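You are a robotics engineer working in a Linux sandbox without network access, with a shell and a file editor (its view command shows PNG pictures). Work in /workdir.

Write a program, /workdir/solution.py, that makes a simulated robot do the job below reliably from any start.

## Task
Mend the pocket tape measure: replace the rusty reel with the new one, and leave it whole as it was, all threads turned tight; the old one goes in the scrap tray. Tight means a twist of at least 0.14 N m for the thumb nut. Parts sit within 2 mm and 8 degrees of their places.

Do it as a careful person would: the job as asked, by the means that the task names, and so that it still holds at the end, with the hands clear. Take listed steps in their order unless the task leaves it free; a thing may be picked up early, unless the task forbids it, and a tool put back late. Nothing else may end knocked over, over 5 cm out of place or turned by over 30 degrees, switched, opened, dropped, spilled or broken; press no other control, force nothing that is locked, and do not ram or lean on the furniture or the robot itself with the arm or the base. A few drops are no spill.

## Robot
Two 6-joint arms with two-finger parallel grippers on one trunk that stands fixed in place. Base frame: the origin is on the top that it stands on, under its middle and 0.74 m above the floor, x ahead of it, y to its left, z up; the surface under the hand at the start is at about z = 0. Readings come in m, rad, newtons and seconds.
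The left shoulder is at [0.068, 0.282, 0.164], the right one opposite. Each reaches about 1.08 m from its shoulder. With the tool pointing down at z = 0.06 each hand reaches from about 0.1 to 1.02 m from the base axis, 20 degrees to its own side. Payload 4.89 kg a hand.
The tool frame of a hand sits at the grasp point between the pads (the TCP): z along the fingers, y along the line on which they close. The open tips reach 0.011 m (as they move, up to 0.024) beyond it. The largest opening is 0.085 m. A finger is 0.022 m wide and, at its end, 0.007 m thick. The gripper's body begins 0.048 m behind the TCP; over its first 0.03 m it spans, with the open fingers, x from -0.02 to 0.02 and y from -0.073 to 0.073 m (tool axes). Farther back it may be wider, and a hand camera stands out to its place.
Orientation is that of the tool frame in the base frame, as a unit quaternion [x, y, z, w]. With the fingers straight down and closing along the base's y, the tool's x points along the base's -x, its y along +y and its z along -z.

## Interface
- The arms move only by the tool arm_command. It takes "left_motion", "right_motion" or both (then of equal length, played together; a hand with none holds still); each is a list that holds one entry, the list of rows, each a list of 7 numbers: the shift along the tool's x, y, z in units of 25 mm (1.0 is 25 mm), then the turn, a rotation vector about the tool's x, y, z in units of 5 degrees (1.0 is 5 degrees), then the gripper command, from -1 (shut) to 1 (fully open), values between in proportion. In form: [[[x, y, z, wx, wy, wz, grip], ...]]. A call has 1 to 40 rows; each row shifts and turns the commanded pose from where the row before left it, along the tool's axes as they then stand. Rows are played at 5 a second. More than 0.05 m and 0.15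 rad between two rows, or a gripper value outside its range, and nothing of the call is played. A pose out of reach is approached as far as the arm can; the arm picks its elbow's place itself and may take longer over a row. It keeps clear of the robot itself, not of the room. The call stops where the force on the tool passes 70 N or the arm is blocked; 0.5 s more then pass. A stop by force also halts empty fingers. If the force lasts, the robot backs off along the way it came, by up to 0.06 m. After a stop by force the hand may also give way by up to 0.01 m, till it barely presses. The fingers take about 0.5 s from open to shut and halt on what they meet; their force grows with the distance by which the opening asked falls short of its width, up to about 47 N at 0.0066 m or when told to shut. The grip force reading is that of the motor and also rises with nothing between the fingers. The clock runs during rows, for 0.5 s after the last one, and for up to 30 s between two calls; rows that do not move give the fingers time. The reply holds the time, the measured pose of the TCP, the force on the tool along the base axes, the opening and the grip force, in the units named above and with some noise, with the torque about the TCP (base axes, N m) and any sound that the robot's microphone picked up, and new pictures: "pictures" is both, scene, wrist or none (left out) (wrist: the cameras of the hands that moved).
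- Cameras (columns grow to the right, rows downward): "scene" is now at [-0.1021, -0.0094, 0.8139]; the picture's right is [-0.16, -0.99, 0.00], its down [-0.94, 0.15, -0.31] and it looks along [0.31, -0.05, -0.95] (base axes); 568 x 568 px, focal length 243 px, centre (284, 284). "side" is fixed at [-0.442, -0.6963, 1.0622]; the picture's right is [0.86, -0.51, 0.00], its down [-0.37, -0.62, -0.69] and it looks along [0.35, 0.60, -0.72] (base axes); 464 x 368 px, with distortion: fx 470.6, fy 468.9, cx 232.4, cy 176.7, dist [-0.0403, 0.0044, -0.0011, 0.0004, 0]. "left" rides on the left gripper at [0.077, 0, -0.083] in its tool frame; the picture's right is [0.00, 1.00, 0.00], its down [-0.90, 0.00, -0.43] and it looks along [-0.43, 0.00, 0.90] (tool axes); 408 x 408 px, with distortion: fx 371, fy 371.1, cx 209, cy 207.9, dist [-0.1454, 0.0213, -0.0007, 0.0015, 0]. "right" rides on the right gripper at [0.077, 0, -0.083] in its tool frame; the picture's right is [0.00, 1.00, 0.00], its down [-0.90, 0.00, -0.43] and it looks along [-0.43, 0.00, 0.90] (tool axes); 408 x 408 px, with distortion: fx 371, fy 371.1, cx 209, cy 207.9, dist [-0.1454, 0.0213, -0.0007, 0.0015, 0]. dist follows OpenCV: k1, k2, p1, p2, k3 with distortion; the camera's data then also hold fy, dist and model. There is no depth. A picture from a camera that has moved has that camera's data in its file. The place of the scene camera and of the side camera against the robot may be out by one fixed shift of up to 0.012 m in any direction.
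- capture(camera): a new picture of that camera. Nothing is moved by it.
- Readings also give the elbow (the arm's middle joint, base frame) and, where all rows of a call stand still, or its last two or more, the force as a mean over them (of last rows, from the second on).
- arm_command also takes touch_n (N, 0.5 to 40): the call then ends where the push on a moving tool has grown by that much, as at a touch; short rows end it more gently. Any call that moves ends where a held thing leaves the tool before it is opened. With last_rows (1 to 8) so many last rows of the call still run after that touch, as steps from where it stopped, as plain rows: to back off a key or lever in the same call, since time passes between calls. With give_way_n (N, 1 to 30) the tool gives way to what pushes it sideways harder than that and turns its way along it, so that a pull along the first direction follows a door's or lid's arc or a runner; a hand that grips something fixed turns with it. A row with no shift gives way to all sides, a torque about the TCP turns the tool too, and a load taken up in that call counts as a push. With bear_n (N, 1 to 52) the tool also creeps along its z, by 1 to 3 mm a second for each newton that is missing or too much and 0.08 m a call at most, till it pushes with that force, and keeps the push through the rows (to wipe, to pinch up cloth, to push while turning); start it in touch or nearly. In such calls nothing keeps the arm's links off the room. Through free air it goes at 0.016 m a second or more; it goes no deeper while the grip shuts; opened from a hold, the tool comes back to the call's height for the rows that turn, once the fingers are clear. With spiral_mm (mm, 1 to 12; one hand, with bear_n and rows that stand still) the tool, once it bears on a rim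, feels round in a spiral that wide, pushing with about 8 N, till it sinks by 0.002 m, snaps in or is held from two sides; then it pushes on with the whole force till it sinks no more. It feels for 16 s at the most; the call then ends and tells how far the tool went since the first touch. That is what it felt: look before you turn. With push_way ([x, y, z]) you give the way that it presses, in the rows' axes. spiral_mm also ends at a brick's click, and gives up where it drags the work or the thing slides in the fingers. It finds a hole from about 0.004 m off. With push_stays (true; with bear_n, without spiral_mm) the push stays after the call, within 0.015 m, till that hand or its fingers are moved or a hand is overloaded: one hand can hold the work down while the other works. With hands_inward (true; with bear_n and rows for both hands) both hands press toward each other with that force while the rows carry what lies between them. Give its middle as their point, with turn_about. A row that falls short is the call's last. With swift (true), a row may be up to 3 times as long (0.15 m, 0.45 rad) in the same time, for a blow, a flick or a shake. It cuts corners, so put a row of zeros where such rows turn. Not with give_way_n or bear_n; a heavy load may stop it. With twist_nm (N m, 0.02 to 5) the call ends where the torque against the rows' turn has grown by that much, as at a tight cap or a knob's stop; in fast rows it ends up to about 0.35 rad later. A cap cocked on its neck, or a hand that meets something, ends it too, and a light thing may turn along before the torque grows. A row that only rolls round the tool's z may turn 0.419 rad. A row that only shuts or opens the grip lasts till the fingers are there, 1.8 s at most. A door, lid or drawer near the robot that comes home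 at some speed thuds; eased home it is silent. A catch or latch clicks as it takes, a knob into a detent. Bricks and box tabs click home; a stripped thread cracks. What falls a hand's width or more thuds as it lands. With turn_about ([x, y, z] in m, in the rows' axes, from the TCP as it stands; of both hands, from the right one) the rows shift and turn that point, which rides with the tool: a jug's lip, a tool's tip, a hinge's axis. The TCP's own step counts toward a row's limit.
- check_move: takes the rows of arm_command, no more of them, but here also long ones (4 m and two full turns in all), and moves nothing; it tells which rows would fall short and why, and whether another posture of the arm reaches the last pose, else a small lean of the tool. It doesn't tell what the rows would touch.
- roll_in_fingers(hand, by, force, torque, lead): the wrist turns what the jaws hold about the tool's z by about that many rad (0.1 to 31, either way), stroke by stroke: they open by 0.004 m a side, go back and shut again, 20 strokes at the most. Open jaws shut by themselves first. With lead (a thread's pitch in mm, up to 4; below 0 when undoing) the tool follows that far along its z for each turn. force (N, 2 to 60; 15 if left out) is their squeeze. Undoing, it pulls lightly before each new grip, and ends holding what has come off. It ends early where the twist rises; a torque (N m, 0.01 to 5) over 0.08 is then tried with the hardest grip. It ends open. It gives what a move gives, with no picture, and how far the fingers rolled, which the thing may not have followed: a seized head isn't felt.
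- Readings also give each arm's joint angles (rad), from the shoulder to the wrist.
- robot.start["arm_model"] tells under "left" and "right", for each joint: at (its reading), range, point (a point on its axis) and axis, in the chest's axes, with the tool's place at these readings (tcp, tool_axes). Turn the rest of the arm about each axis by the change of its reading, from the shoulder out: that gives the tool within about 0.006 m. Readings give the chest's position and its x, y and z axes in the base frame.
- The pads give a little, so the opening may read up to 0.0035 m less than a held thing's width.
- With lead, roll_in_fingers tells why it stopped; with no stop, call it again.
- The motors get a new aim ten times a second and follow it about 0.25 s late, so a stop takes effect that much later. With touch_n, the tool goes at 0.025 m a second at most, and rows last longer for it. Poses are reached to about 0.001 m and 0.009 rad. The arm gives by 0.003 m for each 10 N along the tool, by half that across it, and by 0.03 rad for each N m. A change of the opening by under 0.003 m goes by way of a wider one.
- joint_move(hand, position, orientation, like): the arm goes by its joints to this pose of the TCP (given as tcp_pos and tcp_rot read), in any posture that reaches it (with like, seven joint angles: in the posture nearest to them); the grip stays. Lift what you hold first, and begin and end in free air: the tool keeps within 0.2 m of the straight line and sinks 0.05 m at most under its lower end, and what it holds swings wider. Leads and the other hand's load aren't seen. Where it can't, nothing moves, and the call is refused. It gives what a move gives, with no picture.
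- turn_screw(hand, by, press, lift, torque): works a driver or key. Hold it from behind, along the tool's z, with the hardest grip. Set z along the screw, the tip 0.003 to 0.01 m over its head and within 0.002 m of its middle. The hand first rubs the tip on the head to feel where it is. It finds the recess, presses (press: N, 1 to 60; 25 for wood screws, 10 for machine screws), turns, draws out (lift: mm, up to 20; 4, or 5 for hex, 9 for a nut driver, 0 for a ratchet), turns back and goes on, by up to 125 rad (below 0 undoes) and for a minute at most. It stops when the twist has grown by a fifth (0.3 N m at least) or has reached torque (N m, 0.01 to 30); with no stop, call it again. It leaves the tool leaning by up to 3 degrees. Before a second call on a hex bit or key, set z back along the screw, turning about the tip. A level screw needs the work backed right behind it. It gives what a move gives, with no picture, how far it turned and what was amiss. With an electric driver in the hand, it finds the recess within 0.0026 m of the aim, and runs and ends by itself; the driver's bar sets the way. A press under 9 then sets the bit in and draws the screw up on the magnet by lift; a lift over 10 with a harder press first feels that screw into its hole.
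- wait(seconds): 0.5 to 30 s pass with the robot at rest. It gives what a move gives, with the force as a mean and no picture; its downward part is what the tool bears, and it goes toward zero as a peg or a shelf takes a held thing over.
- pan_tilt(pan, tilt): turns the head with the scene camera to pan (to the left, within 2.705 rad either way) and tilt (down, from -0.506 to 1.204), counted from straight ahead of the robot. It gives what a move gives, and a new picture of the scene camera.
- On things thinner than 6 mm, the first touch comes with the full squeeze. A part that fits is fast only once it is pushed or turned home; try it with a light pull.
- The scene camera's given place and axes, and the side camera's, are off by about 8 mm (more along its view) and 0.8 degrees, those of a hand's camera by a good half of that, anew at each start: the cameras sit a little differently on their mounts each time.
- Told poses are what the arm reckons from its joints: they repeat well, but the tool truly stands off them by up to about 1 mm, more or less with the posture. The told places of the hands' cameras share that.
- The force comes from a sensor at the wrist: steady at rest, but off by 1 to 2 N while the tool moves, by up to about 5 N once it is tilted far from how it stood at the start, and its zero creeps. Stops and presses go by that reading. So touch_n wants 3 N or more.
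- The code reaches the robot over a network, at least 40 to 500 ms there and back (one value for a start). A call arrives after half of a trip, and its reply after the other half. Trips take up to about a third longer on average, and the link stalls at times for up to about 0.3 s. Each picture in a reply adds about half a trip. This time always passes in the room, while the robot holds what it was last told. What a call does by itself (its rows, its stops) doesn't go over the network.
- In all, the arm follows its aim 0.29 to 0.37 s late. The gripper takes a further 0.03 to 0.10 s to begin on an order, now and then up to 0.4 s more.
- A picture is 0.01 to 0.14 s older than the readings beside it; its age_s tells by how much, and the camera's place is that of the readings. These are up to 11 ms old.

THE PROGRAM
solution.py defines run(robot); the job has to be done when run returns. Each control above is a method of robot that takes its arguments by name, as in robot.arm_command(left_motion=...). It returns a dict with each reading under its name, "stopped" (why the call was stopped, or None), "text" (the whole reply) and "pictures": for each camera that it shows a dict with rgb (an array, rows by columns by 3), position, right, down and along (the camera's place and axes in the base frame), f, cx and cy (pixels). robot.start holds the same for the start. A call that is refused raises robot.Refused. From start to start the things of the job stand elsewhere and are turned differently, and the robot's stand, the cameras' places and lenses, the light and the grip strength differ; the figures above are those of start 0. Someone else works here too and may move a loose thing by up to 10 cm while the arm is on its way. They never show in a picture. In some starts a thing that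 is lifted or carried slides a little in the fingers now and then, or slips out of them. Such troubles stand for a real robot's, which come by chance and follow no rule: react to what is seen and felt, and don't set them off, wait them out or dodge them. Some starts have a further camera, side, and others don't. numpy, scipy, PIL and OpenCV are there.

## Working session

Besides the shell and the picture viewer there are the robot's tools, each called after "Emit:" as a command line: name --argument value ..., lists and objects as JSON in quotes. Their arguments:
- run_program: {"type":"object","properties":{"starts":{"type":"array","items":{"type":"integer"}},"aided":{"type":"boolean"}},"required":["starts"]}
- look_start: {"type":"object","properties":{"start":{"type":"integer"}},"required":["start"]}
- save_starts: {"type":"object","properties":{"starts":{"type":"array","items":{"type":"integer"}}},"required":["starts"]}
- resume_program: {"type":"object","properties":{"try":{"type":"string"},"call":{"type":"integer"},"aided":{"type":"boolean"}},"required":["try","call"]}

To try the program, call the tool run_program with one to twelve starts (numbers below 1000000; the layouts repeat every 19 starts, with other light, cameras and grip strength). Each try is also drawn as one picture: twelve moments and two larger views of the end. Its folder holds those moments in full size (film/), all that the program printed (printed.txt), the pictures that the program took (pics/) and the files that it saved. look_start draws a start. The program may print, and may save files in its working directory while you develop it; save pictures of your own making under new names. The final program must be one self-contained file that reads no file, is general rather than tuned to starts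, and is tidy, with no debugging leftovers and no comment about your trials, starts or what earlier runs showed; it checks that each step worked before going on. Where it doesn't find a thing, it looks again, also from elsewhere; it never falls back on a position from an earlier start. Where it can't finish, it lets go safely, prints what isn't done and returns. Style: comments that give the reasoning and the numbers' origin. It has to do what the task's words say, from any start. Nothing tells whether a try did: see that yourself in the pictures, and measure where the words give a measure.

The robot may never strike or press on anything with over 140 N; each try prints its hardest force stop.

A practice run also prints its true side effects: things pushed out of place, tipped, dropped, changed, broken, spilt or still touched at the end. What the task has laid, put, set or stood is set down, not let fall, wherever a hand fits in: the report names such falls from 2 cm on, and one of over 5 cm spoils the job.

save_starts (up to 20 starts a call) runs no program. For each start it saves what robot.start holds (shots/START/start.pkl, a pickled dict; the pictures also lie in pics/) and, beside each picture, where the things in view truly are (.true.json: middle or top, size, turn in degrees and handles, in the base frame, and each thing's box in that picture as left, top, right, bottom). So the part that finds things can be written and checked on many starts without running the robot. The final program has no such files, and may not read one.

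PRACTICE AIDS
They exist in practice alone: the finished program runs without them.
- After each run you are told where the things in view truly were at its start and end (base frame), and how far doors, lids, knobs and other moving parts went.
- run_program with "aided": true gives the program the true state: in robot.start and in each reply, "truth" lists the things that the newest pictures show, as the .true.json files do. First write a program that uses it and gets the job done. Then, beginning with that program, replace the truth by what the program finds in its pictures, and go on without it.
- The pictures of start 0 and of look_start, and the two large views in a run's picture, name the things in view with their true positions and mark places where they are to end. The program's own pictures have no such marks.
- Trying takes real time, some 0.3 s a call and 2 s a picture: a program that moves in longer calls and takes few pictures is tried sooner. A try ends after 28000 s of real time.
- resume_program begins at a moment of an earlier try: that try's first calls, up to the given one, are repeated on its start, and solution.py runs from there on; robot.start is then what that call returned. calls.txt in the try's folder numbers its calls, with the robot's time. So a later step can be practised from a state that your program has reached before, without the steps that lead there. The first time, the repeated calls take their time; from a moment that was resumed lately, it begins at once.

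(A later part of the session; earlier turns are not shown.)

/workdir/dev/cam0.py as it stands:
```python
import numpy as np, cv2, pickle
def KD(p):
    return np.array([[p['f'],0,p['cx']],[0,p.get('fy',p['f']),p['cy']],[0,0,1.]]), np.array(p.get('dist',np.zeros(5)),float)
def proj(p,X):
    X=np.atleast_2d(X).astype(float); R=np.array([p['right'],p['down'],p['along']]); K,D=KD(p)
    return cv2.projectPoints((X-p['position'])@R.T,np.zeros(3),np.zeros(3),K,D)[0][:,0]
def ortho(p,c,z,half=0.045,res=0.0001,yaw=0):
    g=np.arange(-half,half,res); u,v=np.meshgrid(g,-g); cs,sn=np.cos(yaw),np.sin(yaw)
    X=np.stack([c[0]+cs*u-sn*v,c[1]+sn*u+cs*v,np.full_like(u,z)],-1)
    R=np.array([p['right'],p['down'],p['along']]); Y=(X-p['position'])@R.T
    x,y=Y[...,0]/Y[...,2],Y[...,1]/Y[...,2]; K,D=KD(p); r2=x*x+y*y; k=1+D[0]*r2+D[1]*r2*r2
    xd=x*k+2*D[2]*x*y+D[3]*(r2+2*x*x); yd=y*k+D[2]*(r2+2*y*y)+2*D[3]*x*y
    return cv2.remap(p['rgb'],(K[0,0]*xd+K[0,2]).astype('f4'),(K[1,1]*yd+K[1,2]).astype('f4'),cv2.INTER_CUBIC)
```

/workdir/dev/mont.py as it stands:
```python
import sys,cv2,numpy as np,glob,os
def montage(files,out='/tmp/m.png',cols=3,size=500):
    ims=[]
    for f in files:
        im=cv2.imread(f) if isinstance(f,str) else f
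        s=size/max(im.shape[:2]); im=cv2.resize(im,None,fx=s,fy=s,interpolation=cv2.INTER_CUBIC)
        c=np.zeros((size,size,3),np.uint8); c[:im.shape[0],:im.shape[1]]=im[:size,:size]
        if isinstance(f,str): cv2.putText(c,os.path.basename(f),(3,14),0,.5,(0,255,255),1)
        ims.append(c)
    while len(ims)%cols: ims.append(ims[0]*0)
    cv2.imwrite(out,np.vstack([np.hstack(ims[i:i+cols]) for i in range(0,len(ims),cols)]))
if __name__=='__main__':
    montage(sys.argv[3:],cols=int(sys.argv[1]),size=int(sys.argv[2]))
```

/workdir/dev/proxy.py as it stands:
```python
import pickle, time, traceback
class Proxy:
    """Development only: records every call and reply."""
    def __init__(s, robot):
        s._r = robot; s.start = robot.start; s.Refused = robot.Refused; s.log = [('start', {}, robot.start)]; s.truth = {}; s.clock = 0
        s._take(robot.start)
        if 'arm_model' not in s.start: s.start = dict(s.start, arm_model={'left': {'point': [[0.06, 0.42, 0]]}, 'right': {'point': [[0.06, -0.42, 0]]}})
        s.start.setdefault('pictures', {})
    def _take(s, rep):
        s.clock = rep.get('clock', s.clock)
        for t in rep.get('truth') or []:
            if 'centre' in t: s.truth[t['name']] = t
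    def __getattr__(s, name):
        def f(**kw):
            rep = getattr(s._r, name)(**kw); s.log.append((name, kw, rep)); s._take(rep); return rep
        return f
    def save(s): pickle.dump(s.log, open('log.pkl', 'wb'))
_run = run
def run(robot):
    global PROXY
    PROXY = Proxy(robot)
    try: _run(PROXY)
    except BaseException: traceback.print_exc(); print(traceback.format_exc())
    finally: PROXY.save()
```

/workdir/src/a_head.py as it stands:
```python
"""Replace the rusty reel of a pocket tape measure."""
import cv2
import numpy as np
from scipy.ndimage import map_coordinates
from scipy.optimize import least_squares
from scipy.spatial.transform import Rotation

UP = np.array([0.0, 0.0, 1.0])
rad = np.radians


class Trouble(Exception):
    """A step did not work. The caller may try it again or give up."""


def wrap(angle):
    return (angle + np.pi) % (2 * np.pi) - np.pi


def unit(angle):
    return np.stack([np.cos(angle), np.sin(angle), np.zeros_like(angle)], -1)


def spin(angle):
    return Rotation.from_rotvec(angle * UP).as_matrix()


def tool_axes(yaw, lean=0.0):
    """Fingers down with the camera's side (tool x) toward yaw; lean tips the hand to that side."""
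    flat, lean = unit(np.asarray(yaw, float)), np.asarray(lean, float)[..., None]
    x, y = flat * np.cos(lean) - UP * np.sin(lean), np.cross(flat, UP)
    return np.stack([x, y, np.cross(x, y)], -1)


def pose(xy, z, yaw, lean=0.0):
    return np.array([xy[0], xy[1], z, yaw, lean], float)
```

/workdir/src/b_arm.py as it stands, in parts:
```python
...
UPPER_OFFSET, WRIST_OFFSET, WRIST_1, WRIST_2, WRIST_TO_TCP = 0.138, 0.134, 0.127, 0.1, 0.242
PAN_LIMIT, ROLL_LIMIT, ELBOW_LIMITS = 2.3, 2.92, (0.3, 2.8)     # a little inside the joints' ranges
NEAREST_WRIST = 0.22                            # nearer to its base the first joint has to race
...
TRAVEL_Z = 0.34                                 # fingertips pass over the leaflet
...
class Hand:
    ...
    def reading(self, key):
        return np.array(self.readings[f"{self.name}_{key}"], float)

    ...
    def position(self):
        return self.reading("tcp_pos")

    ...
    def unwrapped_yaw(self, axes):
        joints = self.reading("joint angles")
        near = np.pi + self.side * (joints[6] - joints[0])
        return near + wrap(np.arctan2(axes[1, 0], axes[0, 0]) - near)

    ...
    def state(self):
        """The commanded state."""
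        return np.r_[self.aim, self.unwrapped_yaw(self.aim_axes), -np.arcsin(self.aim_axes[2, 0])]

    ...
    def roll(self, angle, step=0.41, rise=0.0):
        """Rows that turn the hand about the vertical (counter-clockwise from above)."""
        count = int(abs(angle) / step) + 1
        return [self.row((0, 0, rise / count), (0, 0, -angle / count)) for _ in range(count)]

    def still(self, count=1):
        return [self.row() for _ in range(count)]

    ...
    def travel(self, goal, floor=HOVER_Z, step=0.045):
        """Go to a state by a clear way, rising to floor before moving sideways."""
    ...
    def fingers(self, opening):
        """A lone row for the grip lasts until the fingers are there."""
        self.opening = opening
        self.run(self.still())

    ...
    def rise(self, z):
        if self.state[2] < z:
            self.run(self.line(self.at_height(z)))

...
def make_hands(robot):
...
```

```bash
cd /workdir; sed -i 's/PAN_LIMIT, ROLL_LIMIT, ELBOW_LIMITS = 2.3, 2.92/PAN_LIMIT, ROLL_LIMIT, ELBOW_LIMITS = 2.32, 2.92/' src/b_arm.py; cat > dev/e10.py <<'E'
def T(name):
    t = PROXY.truth[name]; return np.array(t['centre'][:2]), rad(t['yaw'])
def run(robot):
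    np.set_printoptions(precision=3, suppress=True, linewidth=200)
    left, right = make_hands(robot)
    for h in (left, right):
        h.rise(TRAVEL_Z + 0.02); h.leaflet = np.r_[T('pocket tape measure leaflet')]
    xy, ny = T('thumb nut')
    cy = rad(145); a = cy - np.pi / 2
    tip = np.r_[xy, 0.0095] + 0.021 * unit(cy) + 0.039 * unit(a); ax = tool_axes(a, rad(35)); tcp = tip - 0.0245 * ax[:, 2]
    left.fingers(0)
    left.travel(pose(tcp, tcp[2], a, rad(35)), floor=0.09)
    h = right; h.opening = 0.03
    def show(tag, pic=True):
        if pic: robot.capture(camera=h.name)
        c, n = PROXY.truth['tape measure case'], PROXY.truth['thumb nut']
        print(tag, f"z{h.position[2]*1000:.1f} F{h.reading('wrist_force')} Mz{h.reading('moment')[2]:.3f} B{left.reading('wrist_force')} w{h.width*1000:.1f} aim{np.degrees(h.state[3]):.0f} yaw{np.degrees(h.unwrapped_yaw(h.axes)):.1f} case{c['yaw']} rel{(n['yaw']-c['yaw']+180)%360-180}")
    y0 = rad(359)
    h.travel(pose(xy, 0.0535, y0)); h.fingers(0); show('grip')
    h.run(h.still(3), bear_n=7); show('press')
    h.run(h.roll(-rad(70), 0.1)); show('spun')
    for i in range(26):
        s = h.run(h.roll(-rad(3), 0.03)); show(f'{i} {s}')
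        if abs(h.reading('moment')[2]) > 0.7 or s: break
    print(h.readings['text'][-300:])
    h.run(h.still(5)); show('still')
    h.fingers(0.03); show('open')
E
cat src/a_head.py src/b_arm.py dev/e10.py dev/proxy.py > solution.py
```

```text
(no output)
```

Emit:
run_program --starts '[9]' --aided true

```text
start 9: the program ran to its end; ended at 74 s after 67 calls; force stops 0; side effects: none; picture: runs/012_start9/film.png
truly, at the start (base frame, m): tape measure case middle [0.185, -0.008, 0.017], turned -136.0 degrees; new reel middle [0.235, 0.107, 0.009], turned -138.0 degrees; tape measure cover middle [0.185, -0.008, 0.018], turned -136.0 degrees; thumb nut middle [0.186, -0.007, 0.031], turned -136.0 degrees; scrap tray top [0.177, -0.176, 0.004], turned -64.0 degrees; pocket tape measure leaflet middle [0.436, 0.001, 0.133], turned -93.0 degrees
truly, at the end (base frame, m): tape measure case middle [0.181, -0.008, 0.017], turned 132.0 degrees; new reel middle [0.235, 0.107, 0.009], turned -138.0 degrees; tape measure cover middle [0.181, -0.008, 0.018], turned 132.0 degrees; thumb nut middle [0.182, -0.009, 0.031], turned 103.0 degrees; rusty reel middle [0.179, -0.001, 0.012], turned 133.0 degrees; scrap tray top [0.177, -0.176, 0.004], turned -64.0 degrees; scrap tray middle [0.177, -0.176, 0.013], turned -64.0 degrees; refill tray middle [0.161, 0.254, 0.006], turned -93.0 degrees; pocket tape measure leaflet middle [0.436, 0.001, 0.133], turned -93.0 degrees
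71 yaw271.5 case139.0 rel-2.0
6 None z53.9 F[-1.2 -0.7  6.2] Mz0.080 B[ 2.9 -2.7  0.1] w20.0 aim268 yaw268.2 case139.0 rel-5.0
7 None z53.8 F[-1.6 -0.5  6.3] Mz0.060 B[ 3.2 -2.3 -0.2] w20.0 aim265 yaw265.2 case139.0 rel-8.0
8 None z53.8 F[-1.3 -0.8  6.3] Mz0.110 B[ 3.5 -2.4 -0.1] w20.0 aim262 yaw262.1 case139.0 rel-11.0
9 None z53.8 F[-1.2 -1.1  6.5] Mz0.080 B[ 3.5 -2.2 -0.3] w20.0 aim259 yaw259.4 case138.0 rel-13.0
10 None z53.8 F[-2.2 -0.7  6.2] Mz0.090 B[ 4.1 -2.2 -0.6] w20.0 aim256 yaw256.4 case138.0 rel-16.0
11 None z53.9 F[-1.9 -1.   6. ] Mz0.120 B[ 4.2 -2.3 -0.4] w20.0 aim253 yaw253.3 case137.0 rel-18.0
12 None z53.9 F[-3.8  0.   6.1] Mz0.150 B[ 4.4 -2.2  0. ] w20.0 aim250 yaw250.3 case137.0 rel-21.0
13 None z53.9 F[-2.2 -0.4  6.3] Mz0.170 B[ 4.5 -1.8 -0.5] w20.0 aim247 yaw247.3 case136.0 rel-23.0
14 None z53.8 F[-3.8 -0.6  5.8] Mz0.180 B[ 4.9 -1.9 -0.6] w20.0 aim244 yaw244.3 case136.0 rel-23.0
15 None z53.6 F[-3.3  0.4  5.8] Mz0.120 B[ 4.7 -2.5 -0.2] w19.7 aim241 yaw241.4 case136.0 rel-23.0
16 None z53.5 F[-1.8 -0.8  5.6] Mz0.060 B[ 3.7 -2.6  0.1] w19.7 aim238 yaw238.3 case136.0 rel-23.0
17 None z53.4 F[-0.6 -0.8  5.4] Mz0.000 B[ 3.  -2.5  0.1] w19.1 aim235 yaw235.0 case136.0 rel-22.0
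18 None z53.2 F[-1.1 -0.3  5.3] Mz-0.040 B[ 2.3 -2.3  0.1] w19.1 aim232 yaw232.1 case137.0 rel-23.0
19 None z53.1 F[-0.8 -1.   6.1] Mz0.060 B[ 1.8 -2.7 -0.3] w18.8 aim229 yaw229.2 case137.0 rel-22.0
20 None z53.1 F[-1.2 -0.5  5.9] Mz0.110 B[ 3.6 -2.4 -0.6] w18.3 aim226 yaw226.4 case136.0 rel-23.0
21 None z53.0 F[-4.   0.3  6.6] Mz0.200 B[ 4.9 -2.3 -0.3] w18.3 aim223 yaw223.4 case134.0 rel-23.0
22 None z53.0 F[-5.4 -0.1  6. ] Mz0.250 B[ 6.6 -2.7 -0.8] w18.3 aim220 yaw220.5 case132.0 rel-23.0
23 None z53.0 F[-5.1  0.7  5.8] Mz0.310 B[ 7.5 -2.2 -0.4] w18.8 aim217 yaw217.6 case130.0 rel-23.0
24 None z52.9 F[-7.  -1.6  7.8] Mz0.180 B[ 7.2 -1.7 -0.6] w18.8 aim214 yaw214.3 case130.0 rel-25.0
25 None z52.9 F[-4.6 -2.5  6.7] Mz0.160 B[ 6.5 -1.3  0.1] w18.8 aim211 yaw211.5 case130.0 rel-28.0
ht_joint angles: [0.96, 0.113, 0.0, 2.295, 2.405, 1.567, 0.41]
right_elbow: [0.0819, -0.3769, 0.5861]
right joints allow a turn about the tool's z of: [2.618, -3.491]
chest position: [0.0001, 0.0, 0.1639]
chest axes: [[1.0, 0.0, 0.0], [0.0, 1.0, 0.0], [0.0, 0.0, 1.0]]
head pan, tilt: [-0.415, 1.201]
still z52.9 F[-4.3 -2.6  7. ] Mz0.100 B[ 5.3 -1.1  0.3] w18.8 aim211 yaw211.3 case131.0 rel-29.0
open z52.9 F[ 0.7 -0.2 -0.2] Mz-0.010 B[ 1.5 -3.   0.2] w29.6 aim211 yaw211.7 case132.0 rel-29.0
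```

```bash
cd /workdir; head -9 runs/012_start9/printed.txt; python3 - <<'E'
import pickle,numpy as np
L=pickle.load(open('runs/012_start9/log.pkl','rb'))
keys=set()
for i,(name,kw,rep) in enumerate(L):
    new=set(rep)-keys; keys|=set(rep)
    if new and i: print(i,new)
    for k in rep:
        if 'sound' in k or 'heard' in k: print(i,k,rep[k])
print(L[-7][2]['text'][:900])
print(L[-1][2]['truth'])
E
cd dev; python3 mont.py 2 700 ../runs/012_start9/film/$(ls ../runs/012_start9/film | tail -1) ../runs/012_start9/pics/$(ls ../runs/012_start9/pics | grep png | tail -1)
```

```text
grip z54.3 F[-1.   0.   1.2] Mz0.030 B[ 1.7 -3.   0.2] w20.0 aim359 yaw358.7 case-136.0 rel0.0
press z54.1 F[-1.  -2.   8.6] Mz0.000 B[ 1.9 -2.8  0.3] w20.0 aim359 yaw358.7 case-136.0 rel0.0
spun z53.9 F[ 0.2 -0.9  8.5] Mz0.080 B[ 1.5 -3.   0.2] w20.0 aim289 yaw289.2 case156.0 rel-1.0
0 None z53.9 F[-1.2 -1.9  9. ] Mz0.050 B[ 1.6 -3.   0.4] w20.0 aim286 yaw286.3 case153.0 rel-1.0
1 None z53.9 F[ 1.7 -0.3  8.5] Mz0.030 B[ 1.5 -3.1  0.5] w20.0 aim283 yaw283.2 case150.0 rel-1.0
2 None z53.9 F[ 0.1 -1.1  8.2] Mz0.040 B[ 1.5 -3.2  0.3] w20.0 aim280 yaw280.2 case147.0 rel-1.0
3 None z53.9 F[-0.6 -0.5  6.7] Mz0.060 B[ 1.2 -3.1  0.4] w20.0 aim277 yaw277.3 case144.0 rel-1.0
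4 None z53.8 F[0.4 1.4 7.1] Mz0.050 B[ 1.5 -3.2  0.3] w20.0 aim274 yaw274.3 case141.0 rel-1.0
5 None z53.9 F[-1.4 -0.6  5.9] Mz0.070 B[ 2.5 -2.9  0.3] w20.0 aim271 yaw271.5 case139.0 rel-2.0
1 {"left joints allow a turn about the tool's z of"}
2 {"right joints allow a turn about the tool's z of"}
3 {'right_mean force', 'left_mean force'}
7 {'taken'}
taken
[{'name': 'tape measure case', 'centre': [0.181, -0.008, 0.017], 'size': [0.06, 0.058, 0.034], 'yaw': 132.0, 'tilt': 0, 'foot_top_z': [0.0, 0.034]}, {'name': 'new reel', 'centre': [0.235, 0.107, 0.009], 'size': [0.061, 0.052, 0.018], 'yaw': -138.0, 'tilt': 0, 'foot_top_z': [0.0, 0.018]}, {'name': 'tape measure cover', 'centre': [0.181, -0.008, 0.018], 'size': [0.06, 0.058, 0.014], 'yaw': 132.0, 'tilt': 0, 'foot_top_z': [0.011, 0.025]}, {'name': 'thumb nut', 'centre': [0.182, -0.009, 0.031], 'size': [0.02, 0.02, 0.011], 'yaw': 103.0, 'tilt': 0, 'foot_top_z': [0.025, 0.036]}, {'name': 'rusty reel', 'centre': [0.179, -0.001, 0.012], 'size': [0.061, 0.052, 0.018], 'yaw': 133.0, 'tilt': 0, 'foot_top_z': [0.003, 0.021]}, {'name': 'scrap tray', 'top': [0.177, -0.176, 0.004], 'size': [0.12, 0.12], 'yaw': -64.0}, {'name': 'scrap tray', 'centre': [0.177, -0.176, 0.013], 'size': [0.13, 0.13, 0.026], 'yaw': -64.0, 'tilt': 0, 'foot_top_z': [0.0, 0.026]}, {'name': 'refill tray', 'centre': [0.161, 0.254, 0.006], 'size': [0.13, 0.13, 0.012], 'yaw': -93.0, 'tilt': 0, 'foot_top_z': [0.0, 0.012]}, {'name': 'pocket tape measure leaflet', 'centre': [0.436, 0.001, 0.133], 'size': [0.42, 0.193, 0.265], 'yaw': -93.0, 'tilt': 0, 'foot_top_z': [0.0, 0.265]}]
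```

View /tmp/m.png

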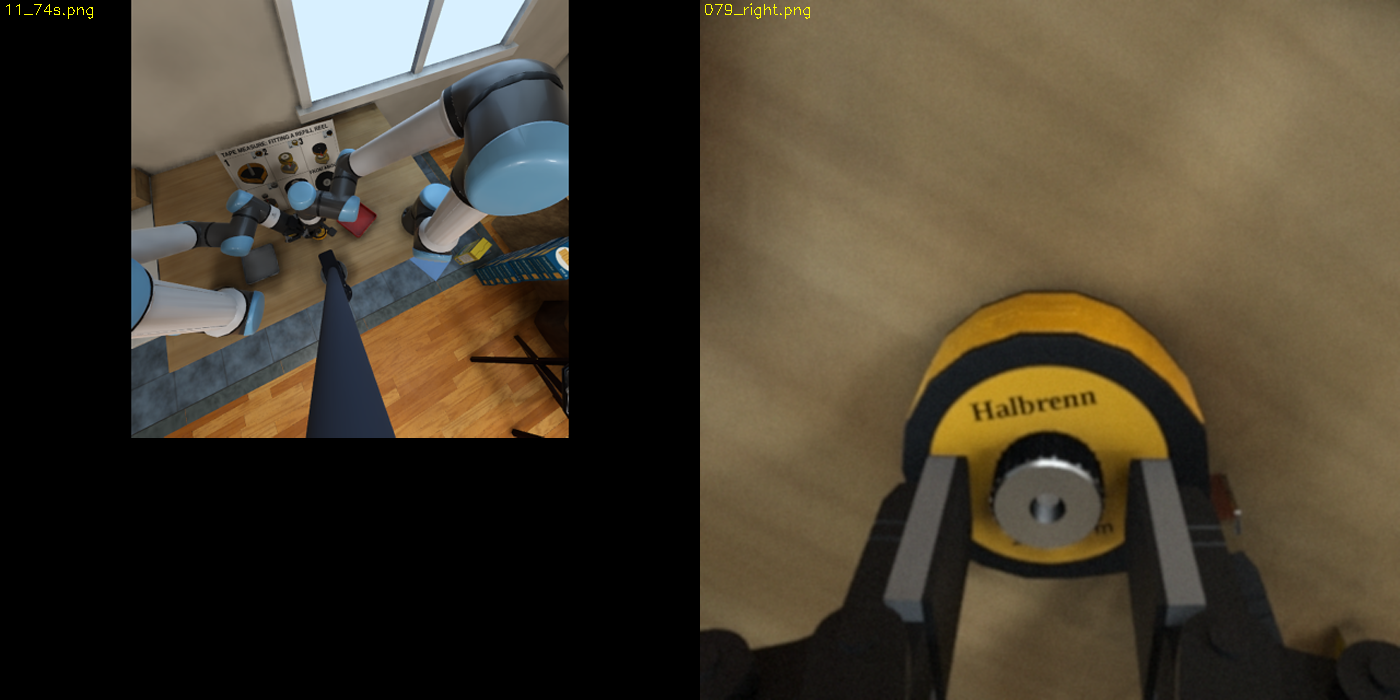

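```bash
cd /workdir/dev; F=""; for s in 0 3 7 8 11 16; do F="$F $(ls ../runs/010_start$s/pics/*right.png | head -2)"; done; python3 mont.py 4 408 $F
```

```text
(no output)
```

View /tmp/m.png

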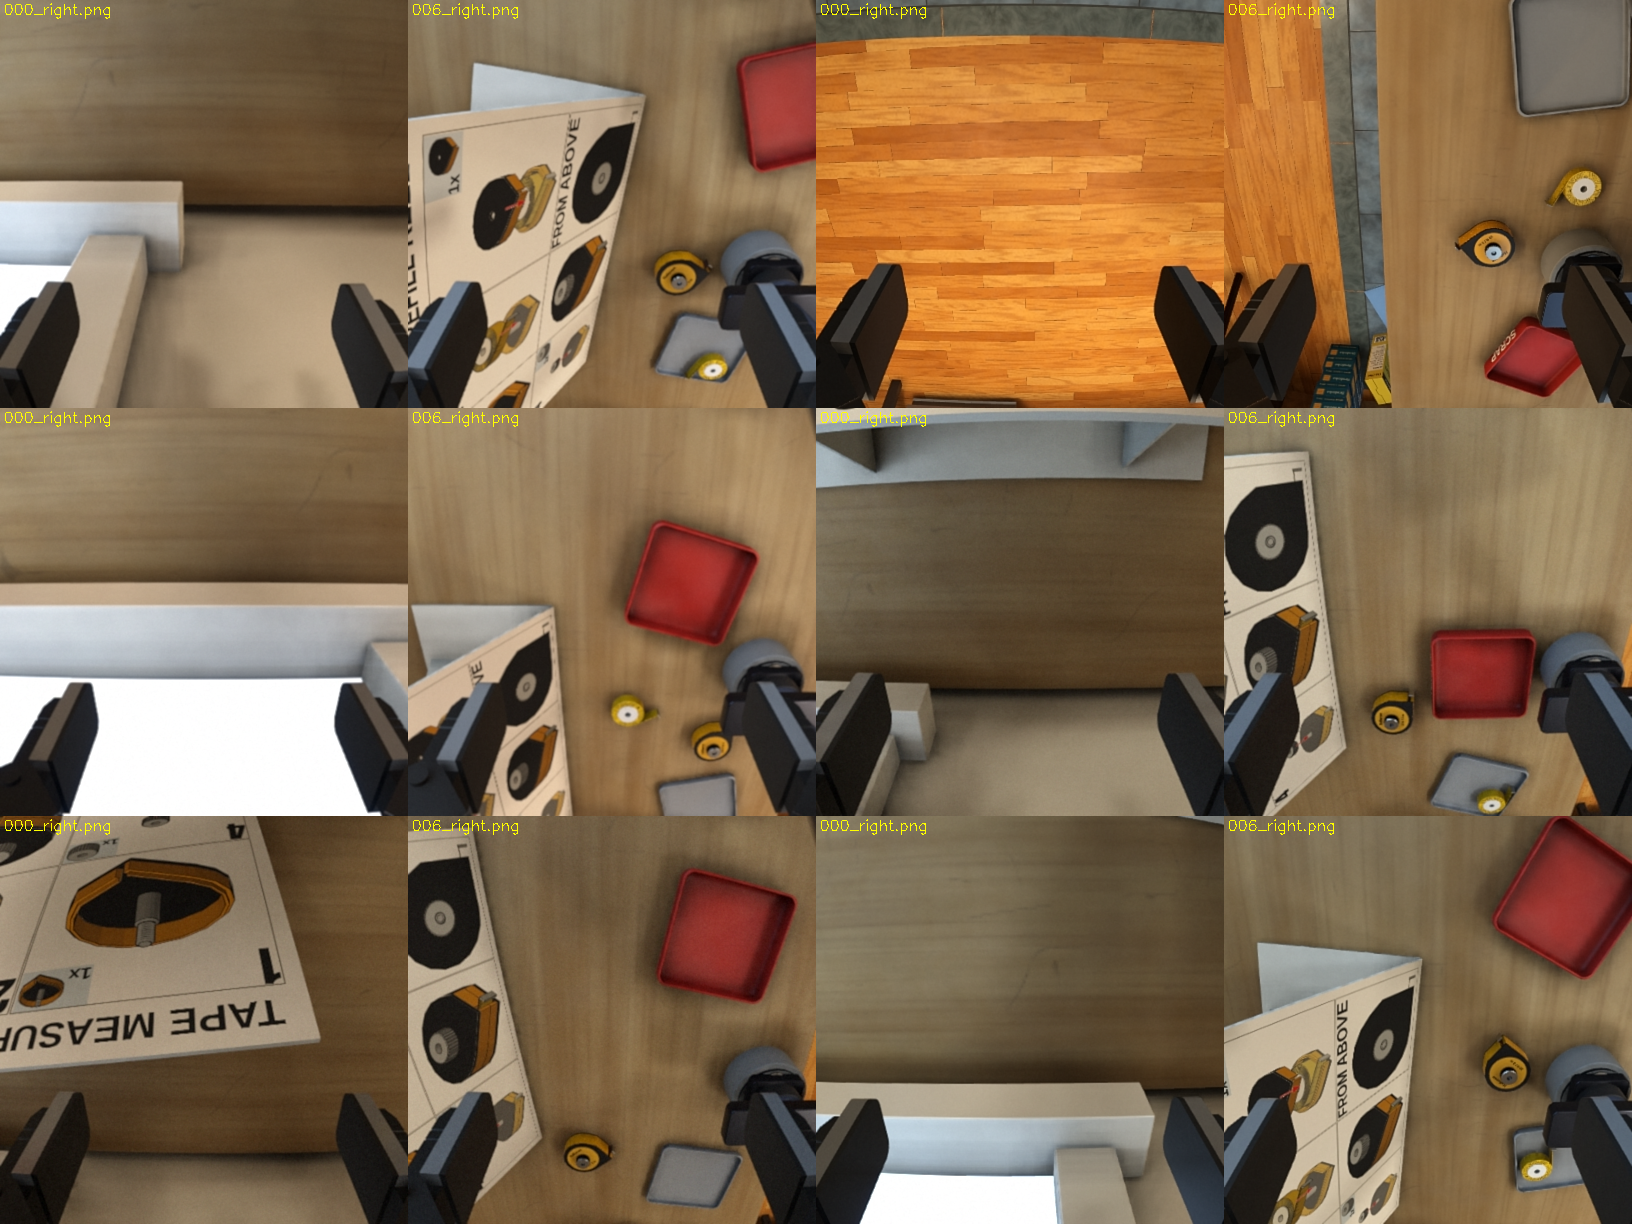

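```bash
cd /workdir; cat > /tmp/col.py <<'E'
import sys; sys.path.insert(0,'/workdir/dev')
from cam0 import *; import glob
from scipy.ndimage import map_coordinates
np.set_printoptions(precision=2,suppress=True,linewidth=200)
def table_colour(rgb):
    px=rgb[::4,::4].reshape(-1,3)+4; ch=np.log(px[:,:2]/px[:,1:]); c=np.array([0.21,0.36])
    for w in (0.15,0.1,0.07,0.07):
        m=np.linalg.norm(ch-c,axis=1)<w
        if m.sum()<50: break
        c=np.median(ch[m],0)
    return np.median(px[m],0),m.mean(),c
def ring(p,im,c,z,r):
    t=np.linspace(0,6.28,40); u=proj(p,np.c_[c[0]+r*np.cos(t),c[1]+r*np.sin(t),0*t+z])
    if u.min()<0 or u.max()>407: return None
    return np.median(np.stack([map_coordinates(im[...,k],u.T[::-1],order=1) for k in range(3)],1),0)
def f(n): return '-' if n is None else 'r%.2f Y%+.2f X%+.2f'%(n[0],1-n[2]/n[1],1-n[1]/n[0])
for s in (0,3,7,8,11,16):
    L=pickle.load(open(f'/workdir/runs/010_start{s}/log.pkl','rb')); k=0
    for name,kw,rep in L:
        if name!='capture' or kw['camera']!='right': continue
        k+=1
        if k not in (1,3,5,9): continue
        p=rep['pictures']['right']; rgb=cv2.GaussianBlur(p['rgb'].astype('f4'),(0,0),.8); w,fr,c=table_colour(rgb); n=(rgb+4)/w
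        T={t['name']:t for t in rep['truth'] if 'centre' in t}; o=f'{s} {k} {w.round()} {fr:.2f} {c}'
        if 'new reel' in T:
            t=T['new reel']; y=np.radians(t['yaw']); cc=np.array(t['centre'][:2])-np.array([[np.cos(y),-np.sin(y)],[np.sin(y),np.cos(y)]])@[0.008,-0.004]; z=t['foot_top_z'][1]
            o+=' | reel '+f(ring(p,n,cc,z,.018))+' hub '+f(ring(p,n,cc,z,.008))
        if 'thumb nut' in T:
            cc=T['thumb nut']['centre']; o+=' | label '+f(ring(p,n,cc,.025,.018))
        if 'scrap tray' in T: o+=' | tray '+f(ring(p,n,T['scrap tray']['centre'],.004,.03))
        print(o)
L=pickle.load(open('/workdir/runs/008_start9/log.pkl','rb')); x=np.load('/tmp/fix.npy')
from scipy.spatial.transform import Rotation as Rot
def fixed(p,f):
    R=np.array([p['right'],p['down'],p['along']]).T; q=dict(p); q['position']=p['position']+R@f[:3]
    R=R@Rot.from_rotvec(f[3:]).as_matrix(); q['right'],q['down'],q['along']=R.T; return q
for i,z,rs in [(1,.025,(.018,.0255)),(2,.025,(.018,.0255)),(7,.021,(.009,.018)),(8,.021,(.009,.018)),(9,.021,(.009,.018)),(13,.003,(.012,)),(14,.003,(.012,)),(14,.012,(.026,))]:
    p=fixed(L[i][1]['pictures']['right'],x[:6]); rgb=cv2.GaussianBlur(p['rgb'].astype('f4'),(0,0),.8); w,fr,c=table_colour(rgb); n=(rgb+4)/w
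    print(i,w.round(),c,[f(ring(p,n,x[6:8],z,r)) for r in rs])
E
python3 /tmp/col.py
```

```text
0 1 [138. 117.  87.] 0.25 [0.17 0.3 ] | reel r1.48 Y+0.29 X+0.04 hub r1.65 Y-0.09 X-0.07 | label r1.09 Y+0.48 X+0.13 | tray -
0 3 [147. 118.  80.] 0.49 [0.23 0.38] | reel r1.28 Y+0.74 X-0.02 hub r1.48 Y-0.43 X-0.21 | label - | tray -
0 5 [154. 123.  83.] 0.35 [0.23 0.39] | reel r1.21 Y+0.77 X-0.03 hub r1.42 Y-0.44 X-0.23 | label - | tray -
0 9 [126. 101.  71.] 0.64 [0.22 0.35] | reel - hub - | label r1.40 Y+0.57 X+0.07 | tray -
3 1 [154. 115.  71.] 0.34 [0.28 0.47] | reel r1.14 Y+0.45 X-0.04 hub r1.33 Y-0.44 X-0.24 | label r1.24 Y+0.30 X+0.03
3 3 [139. 105.  65.] 0.56 [0.28 0.46] | reel r1.26 Y+0.69 X-0.01 hub r1.49 Y-0.43 X-0.23 | label r1.19 Y+0.52 X+0.09 | tray -
3 5 [145. 109.  68.] 0.68 [0.27 0.46] | reel r1.23 Y+0.65 X-0.02 hub r1.48 Y-0.43 X-0.23 | label - | tray -
3 9 [175. 134.  86.] 0.49 [0.26 0.44] | reel - hub - | label r1.33 Y+0.50 X+0.08 | tray -
7 1 [157. 130.  95.] 0.44 [0.2  0.33] | reel r1.19 Y+0.54 X+0.04 hub r1.42 Y-0.30 X-0.14 | label r1.17 Y+0.56 X+0.14 | tray r1.06 Y-0.21 X+0.64
7 3 [151. 117.  79.] 0.57 [0.25 0.39] | reel r1.27 Y+0.67 X-0.02 hub r1.48 Y-0.42 X-0.23 | label - | tray -
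7 5 [135. 105.  70.] 0.70 [0.25 0.4 ] | reel r1.16 Y+0.63 X-0.01 hub r1.28 Y-0.41 X-0.22 | label - | tray -
8 1 [144. 124.  92.] 0.44 [0.15 0.3 ] | reel r1.22 Y+0.43 X+0.03 hub r1.46 Y-0.23 X-0.13 | label r1.06 Y+0.55 X+0.14 | tray r1.02 Y-0.23 X+0.64
8 3 [148. 122.  84.] 0.38 [0.2  0.36] | reel r1.22 Y+0.42 X+0.00 hub r1.44 Y-0.39 X-0.20 | label - | tray -
8 5 [158. 131.  93.] 0.25 [0.18 0.34] | reel r1.16 Y+0.59 X+0.01 hub r1.28 Y-0.34 X-0.18 | label - | tray -
8 9 [138. 113.  77.] 0.53 [0.2  0.35] | reel - hub - | label r1.23 Y+0.60 X+0.12 | tray -
11 1 [122.  98.  67.] 0.40 [0.22 0.38] | reel - hub - | label r1.16 Y+0.48 X+0.12 | tray r1.21 Y-0.30 X+0.54
11 3 [113.  86.  55.] 0.37 [0.27 0.45] | reel r1.06 Y+0.79 X+0.02 hub r1.25 Y-0.41 X-0.22 | label -
16 1 [124. 106.  76.] 0.34 [0.16 0.32] | reel r1.37 Y+0.43 X+0.02 hub r1.51 Y-0.18 X-0.09 | label r0.98 Y+0.46 X+0.14 | tray r1.24 Y-0.27 X+0.57
1 [129. 111.  80.] [0.15 0.33] ['r1.58 Y+0.44 X+0.07', 'r0.42 Y-0.40 X-0.20']
2 [130. 111.  79.] [0.15 0.34] ['r1.29 Y+0.61 X+0.13', 'r0.22 Y-0.43 X-0.21']
7 [124. 106.  76.] [0.15 0.33] ['r0.72 Y-0.37 X-0.17', 'r0.76 Y+0.05 X+0.25']
8 [120. 102.  72.] [0.15 0.34] ['r0.48 Y-0.33 X-0.16', 'r0.73 Y+0.09 X+0.26']
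9 [126. 109.  78.] [0.15 0.33] ['r0.63 Y-0.44 X-0.22', 'r0.75 Y+0.02 X+0.24']
13 [131. 113.  82.] [0.14 0.32] ['r0.30 Y-0.53 X-0.32']
14 [128. 110.  78.] [0.15 0.34] ['r0.21 Y-0.40 X-0.20']
14 [128. 110.  78.] [0.15 0.34] ['r0.91 Y+0.65 X+0.14']
```

```bash
cd /workdir; cat > /tmp/geo.py <<'E'
import sys; sys.path.insert(0,'/workdir/dev')
from cam0 import *; from mont import montage
from scipy.spatial.transform import Rotation as Rot
from scipy.ndimage import map_coordinates
np.set_printoptions(precision=1,suppress=True,linewidth=200)
L=pickle.load(open('/workdir/runs/008_start9/log.pkl','rb')); x=np.load('/tmp/fix.npy')
def fixed(p,f):
    R=np.array([p['right'],p['down'],p['along']]).T; q=dict(p); q['position']=p['position']+R@f[:3]
    R=R@Rot.from_rotvec(f[3:]).as_matrix(); q['right'],q['down'],q['along']=R.T; return q
P=[fixed(e[1]['pictures']['right'],x[:6]) for e in L]
# radial outline of the cover top
A=np.radians(np.arange(-90,270,2.)); rs=np.arange(.0245,.047,.00005); out=[]
for i in (1,2):
    im=cv2.GaussianBlur(P[i]['rgb'].astype('f4')@np.array([1,0,-.5],'f4'),(0,0),.6); o=[]
    for a in A:
        b=a+np.radians(-87.4); u=proj(P[i],np.c_[x[6]+rs*np.cos(b),x[7]+rs*np.sin(b),0*rs+.025])
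        v=map_coordinates(im,u.T[::-1],order=3); g=np.gradient(v); j=np.argmax((g>0.25*g.max())&(np.r_[g[1:]<g[:-1],False])&(rs>.026)); o.append(rs[j])
    out.append(o)
r=np.mean(out,0); pts=np.c_[r*np.cos(A),r*np.sin(A)]*1000
print(np.abs(np.diff(out,axis=0)).mean()*1000)
ap=cv2.approxPolyDP(pts.astype('f4')[:,None],.22,True)[:,0]; print(np.c_[ap,np.hypot(*ap.T),np.degrees(np.arctan2(ap[:,1],ap[:,0]))])
ims=[]
def grid(im,half,res):
    im=np.ascontiguousarray(im[...,::-1]); n=im.shape[0]//2
    for k in range(-8,9):
        for j in range(-8,9): cv2.drawMarker(im,(int(n+k*.005/res),int(n+j*.005/res)),(0,255,0),0,20 if not(k or j) else 7 if k%2==0 and j%2==0 else 1,1)
    return im
for i,c,z,yaw in [(2,x[6:8],.025,-87.4),(13,x[6:8],.011,-87.4),(15,x[6:8],.011,-87.4),(17,x[12:14],.018,-138),(18,x[12:14],.018,-138),(19,x[12:14],.018,-138)]:
    ims.append(grid(ortho(P[i],c,z,half=.042,res=.00016,yaw=np.radians(yaw)),.042,.00016))
    q=P[i]['position']-np.r_[c,z]; print(i,np.degrees(np.arctan2(q[1],q[0]))-yaw,np.hypot(*q[:2])/q[2]*100)
montage(ims,cols=3,size=525)
E
python3 /tmp/geo.py
```

```text
0.4955555555555697
[[  30.2  -29.2   42.   -44. ]
 [  31.1  -28.    41.9  -42. ]
 [  31.8  -19.9   37.5  -32. ]
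 [  31.2  -18.    36.   -30. ]
 [  31.4    3.3   31.6    6. ]
 [  30.1    6.4   30.8   12. ]
 [  26.    13.8   29.5   28. ]
 [  19.6   21.8   29.3   48. ]
 [  10.9   27.    29.1   68. ]
 [   1.    28.9   28.9   88. ]
 [  -8.8   27.2   28.6  108. ]
 [ -17.5   22.4   28.4  128. ]
 [ -18.9   21.    28.3  132. ]
 [ -24.    15.    28.2  148. ]
 [ -26.    10.5   28.   158. ]
 [ -27.8    4.9   28.2  170. ]
 [ -28.1   -3.    28.2 -174. ]
 [ -27.9   -4.9   28.3 -170. ]
 [ -25.   -13.3   28.4 -152. ]
 [ -22.8  -16.5   28.1 -144. ]
 [ -18.3  -21.8   28.5 -130. ]
 [  -9.8  -26.9   28.6 -110. ]
 [   0.   -28.9   28.9  -90. ]
 [  18.3  -29.4   34.6  -58. ]
 [  21.   -28.9   35.7  -54. ]
 [  24.7  -29.4   38.3  -50. ]]
2 -45.80326619149514 65.0420313242863
13 225.4319664724881 58.458740660446985
15 43.49122946372882 57.681358720281054
17 94.96037957958895 57.08168172346263
18 2.8307698032596704 60.19832076786776
19 274.825688876035 63.19325932565965
```

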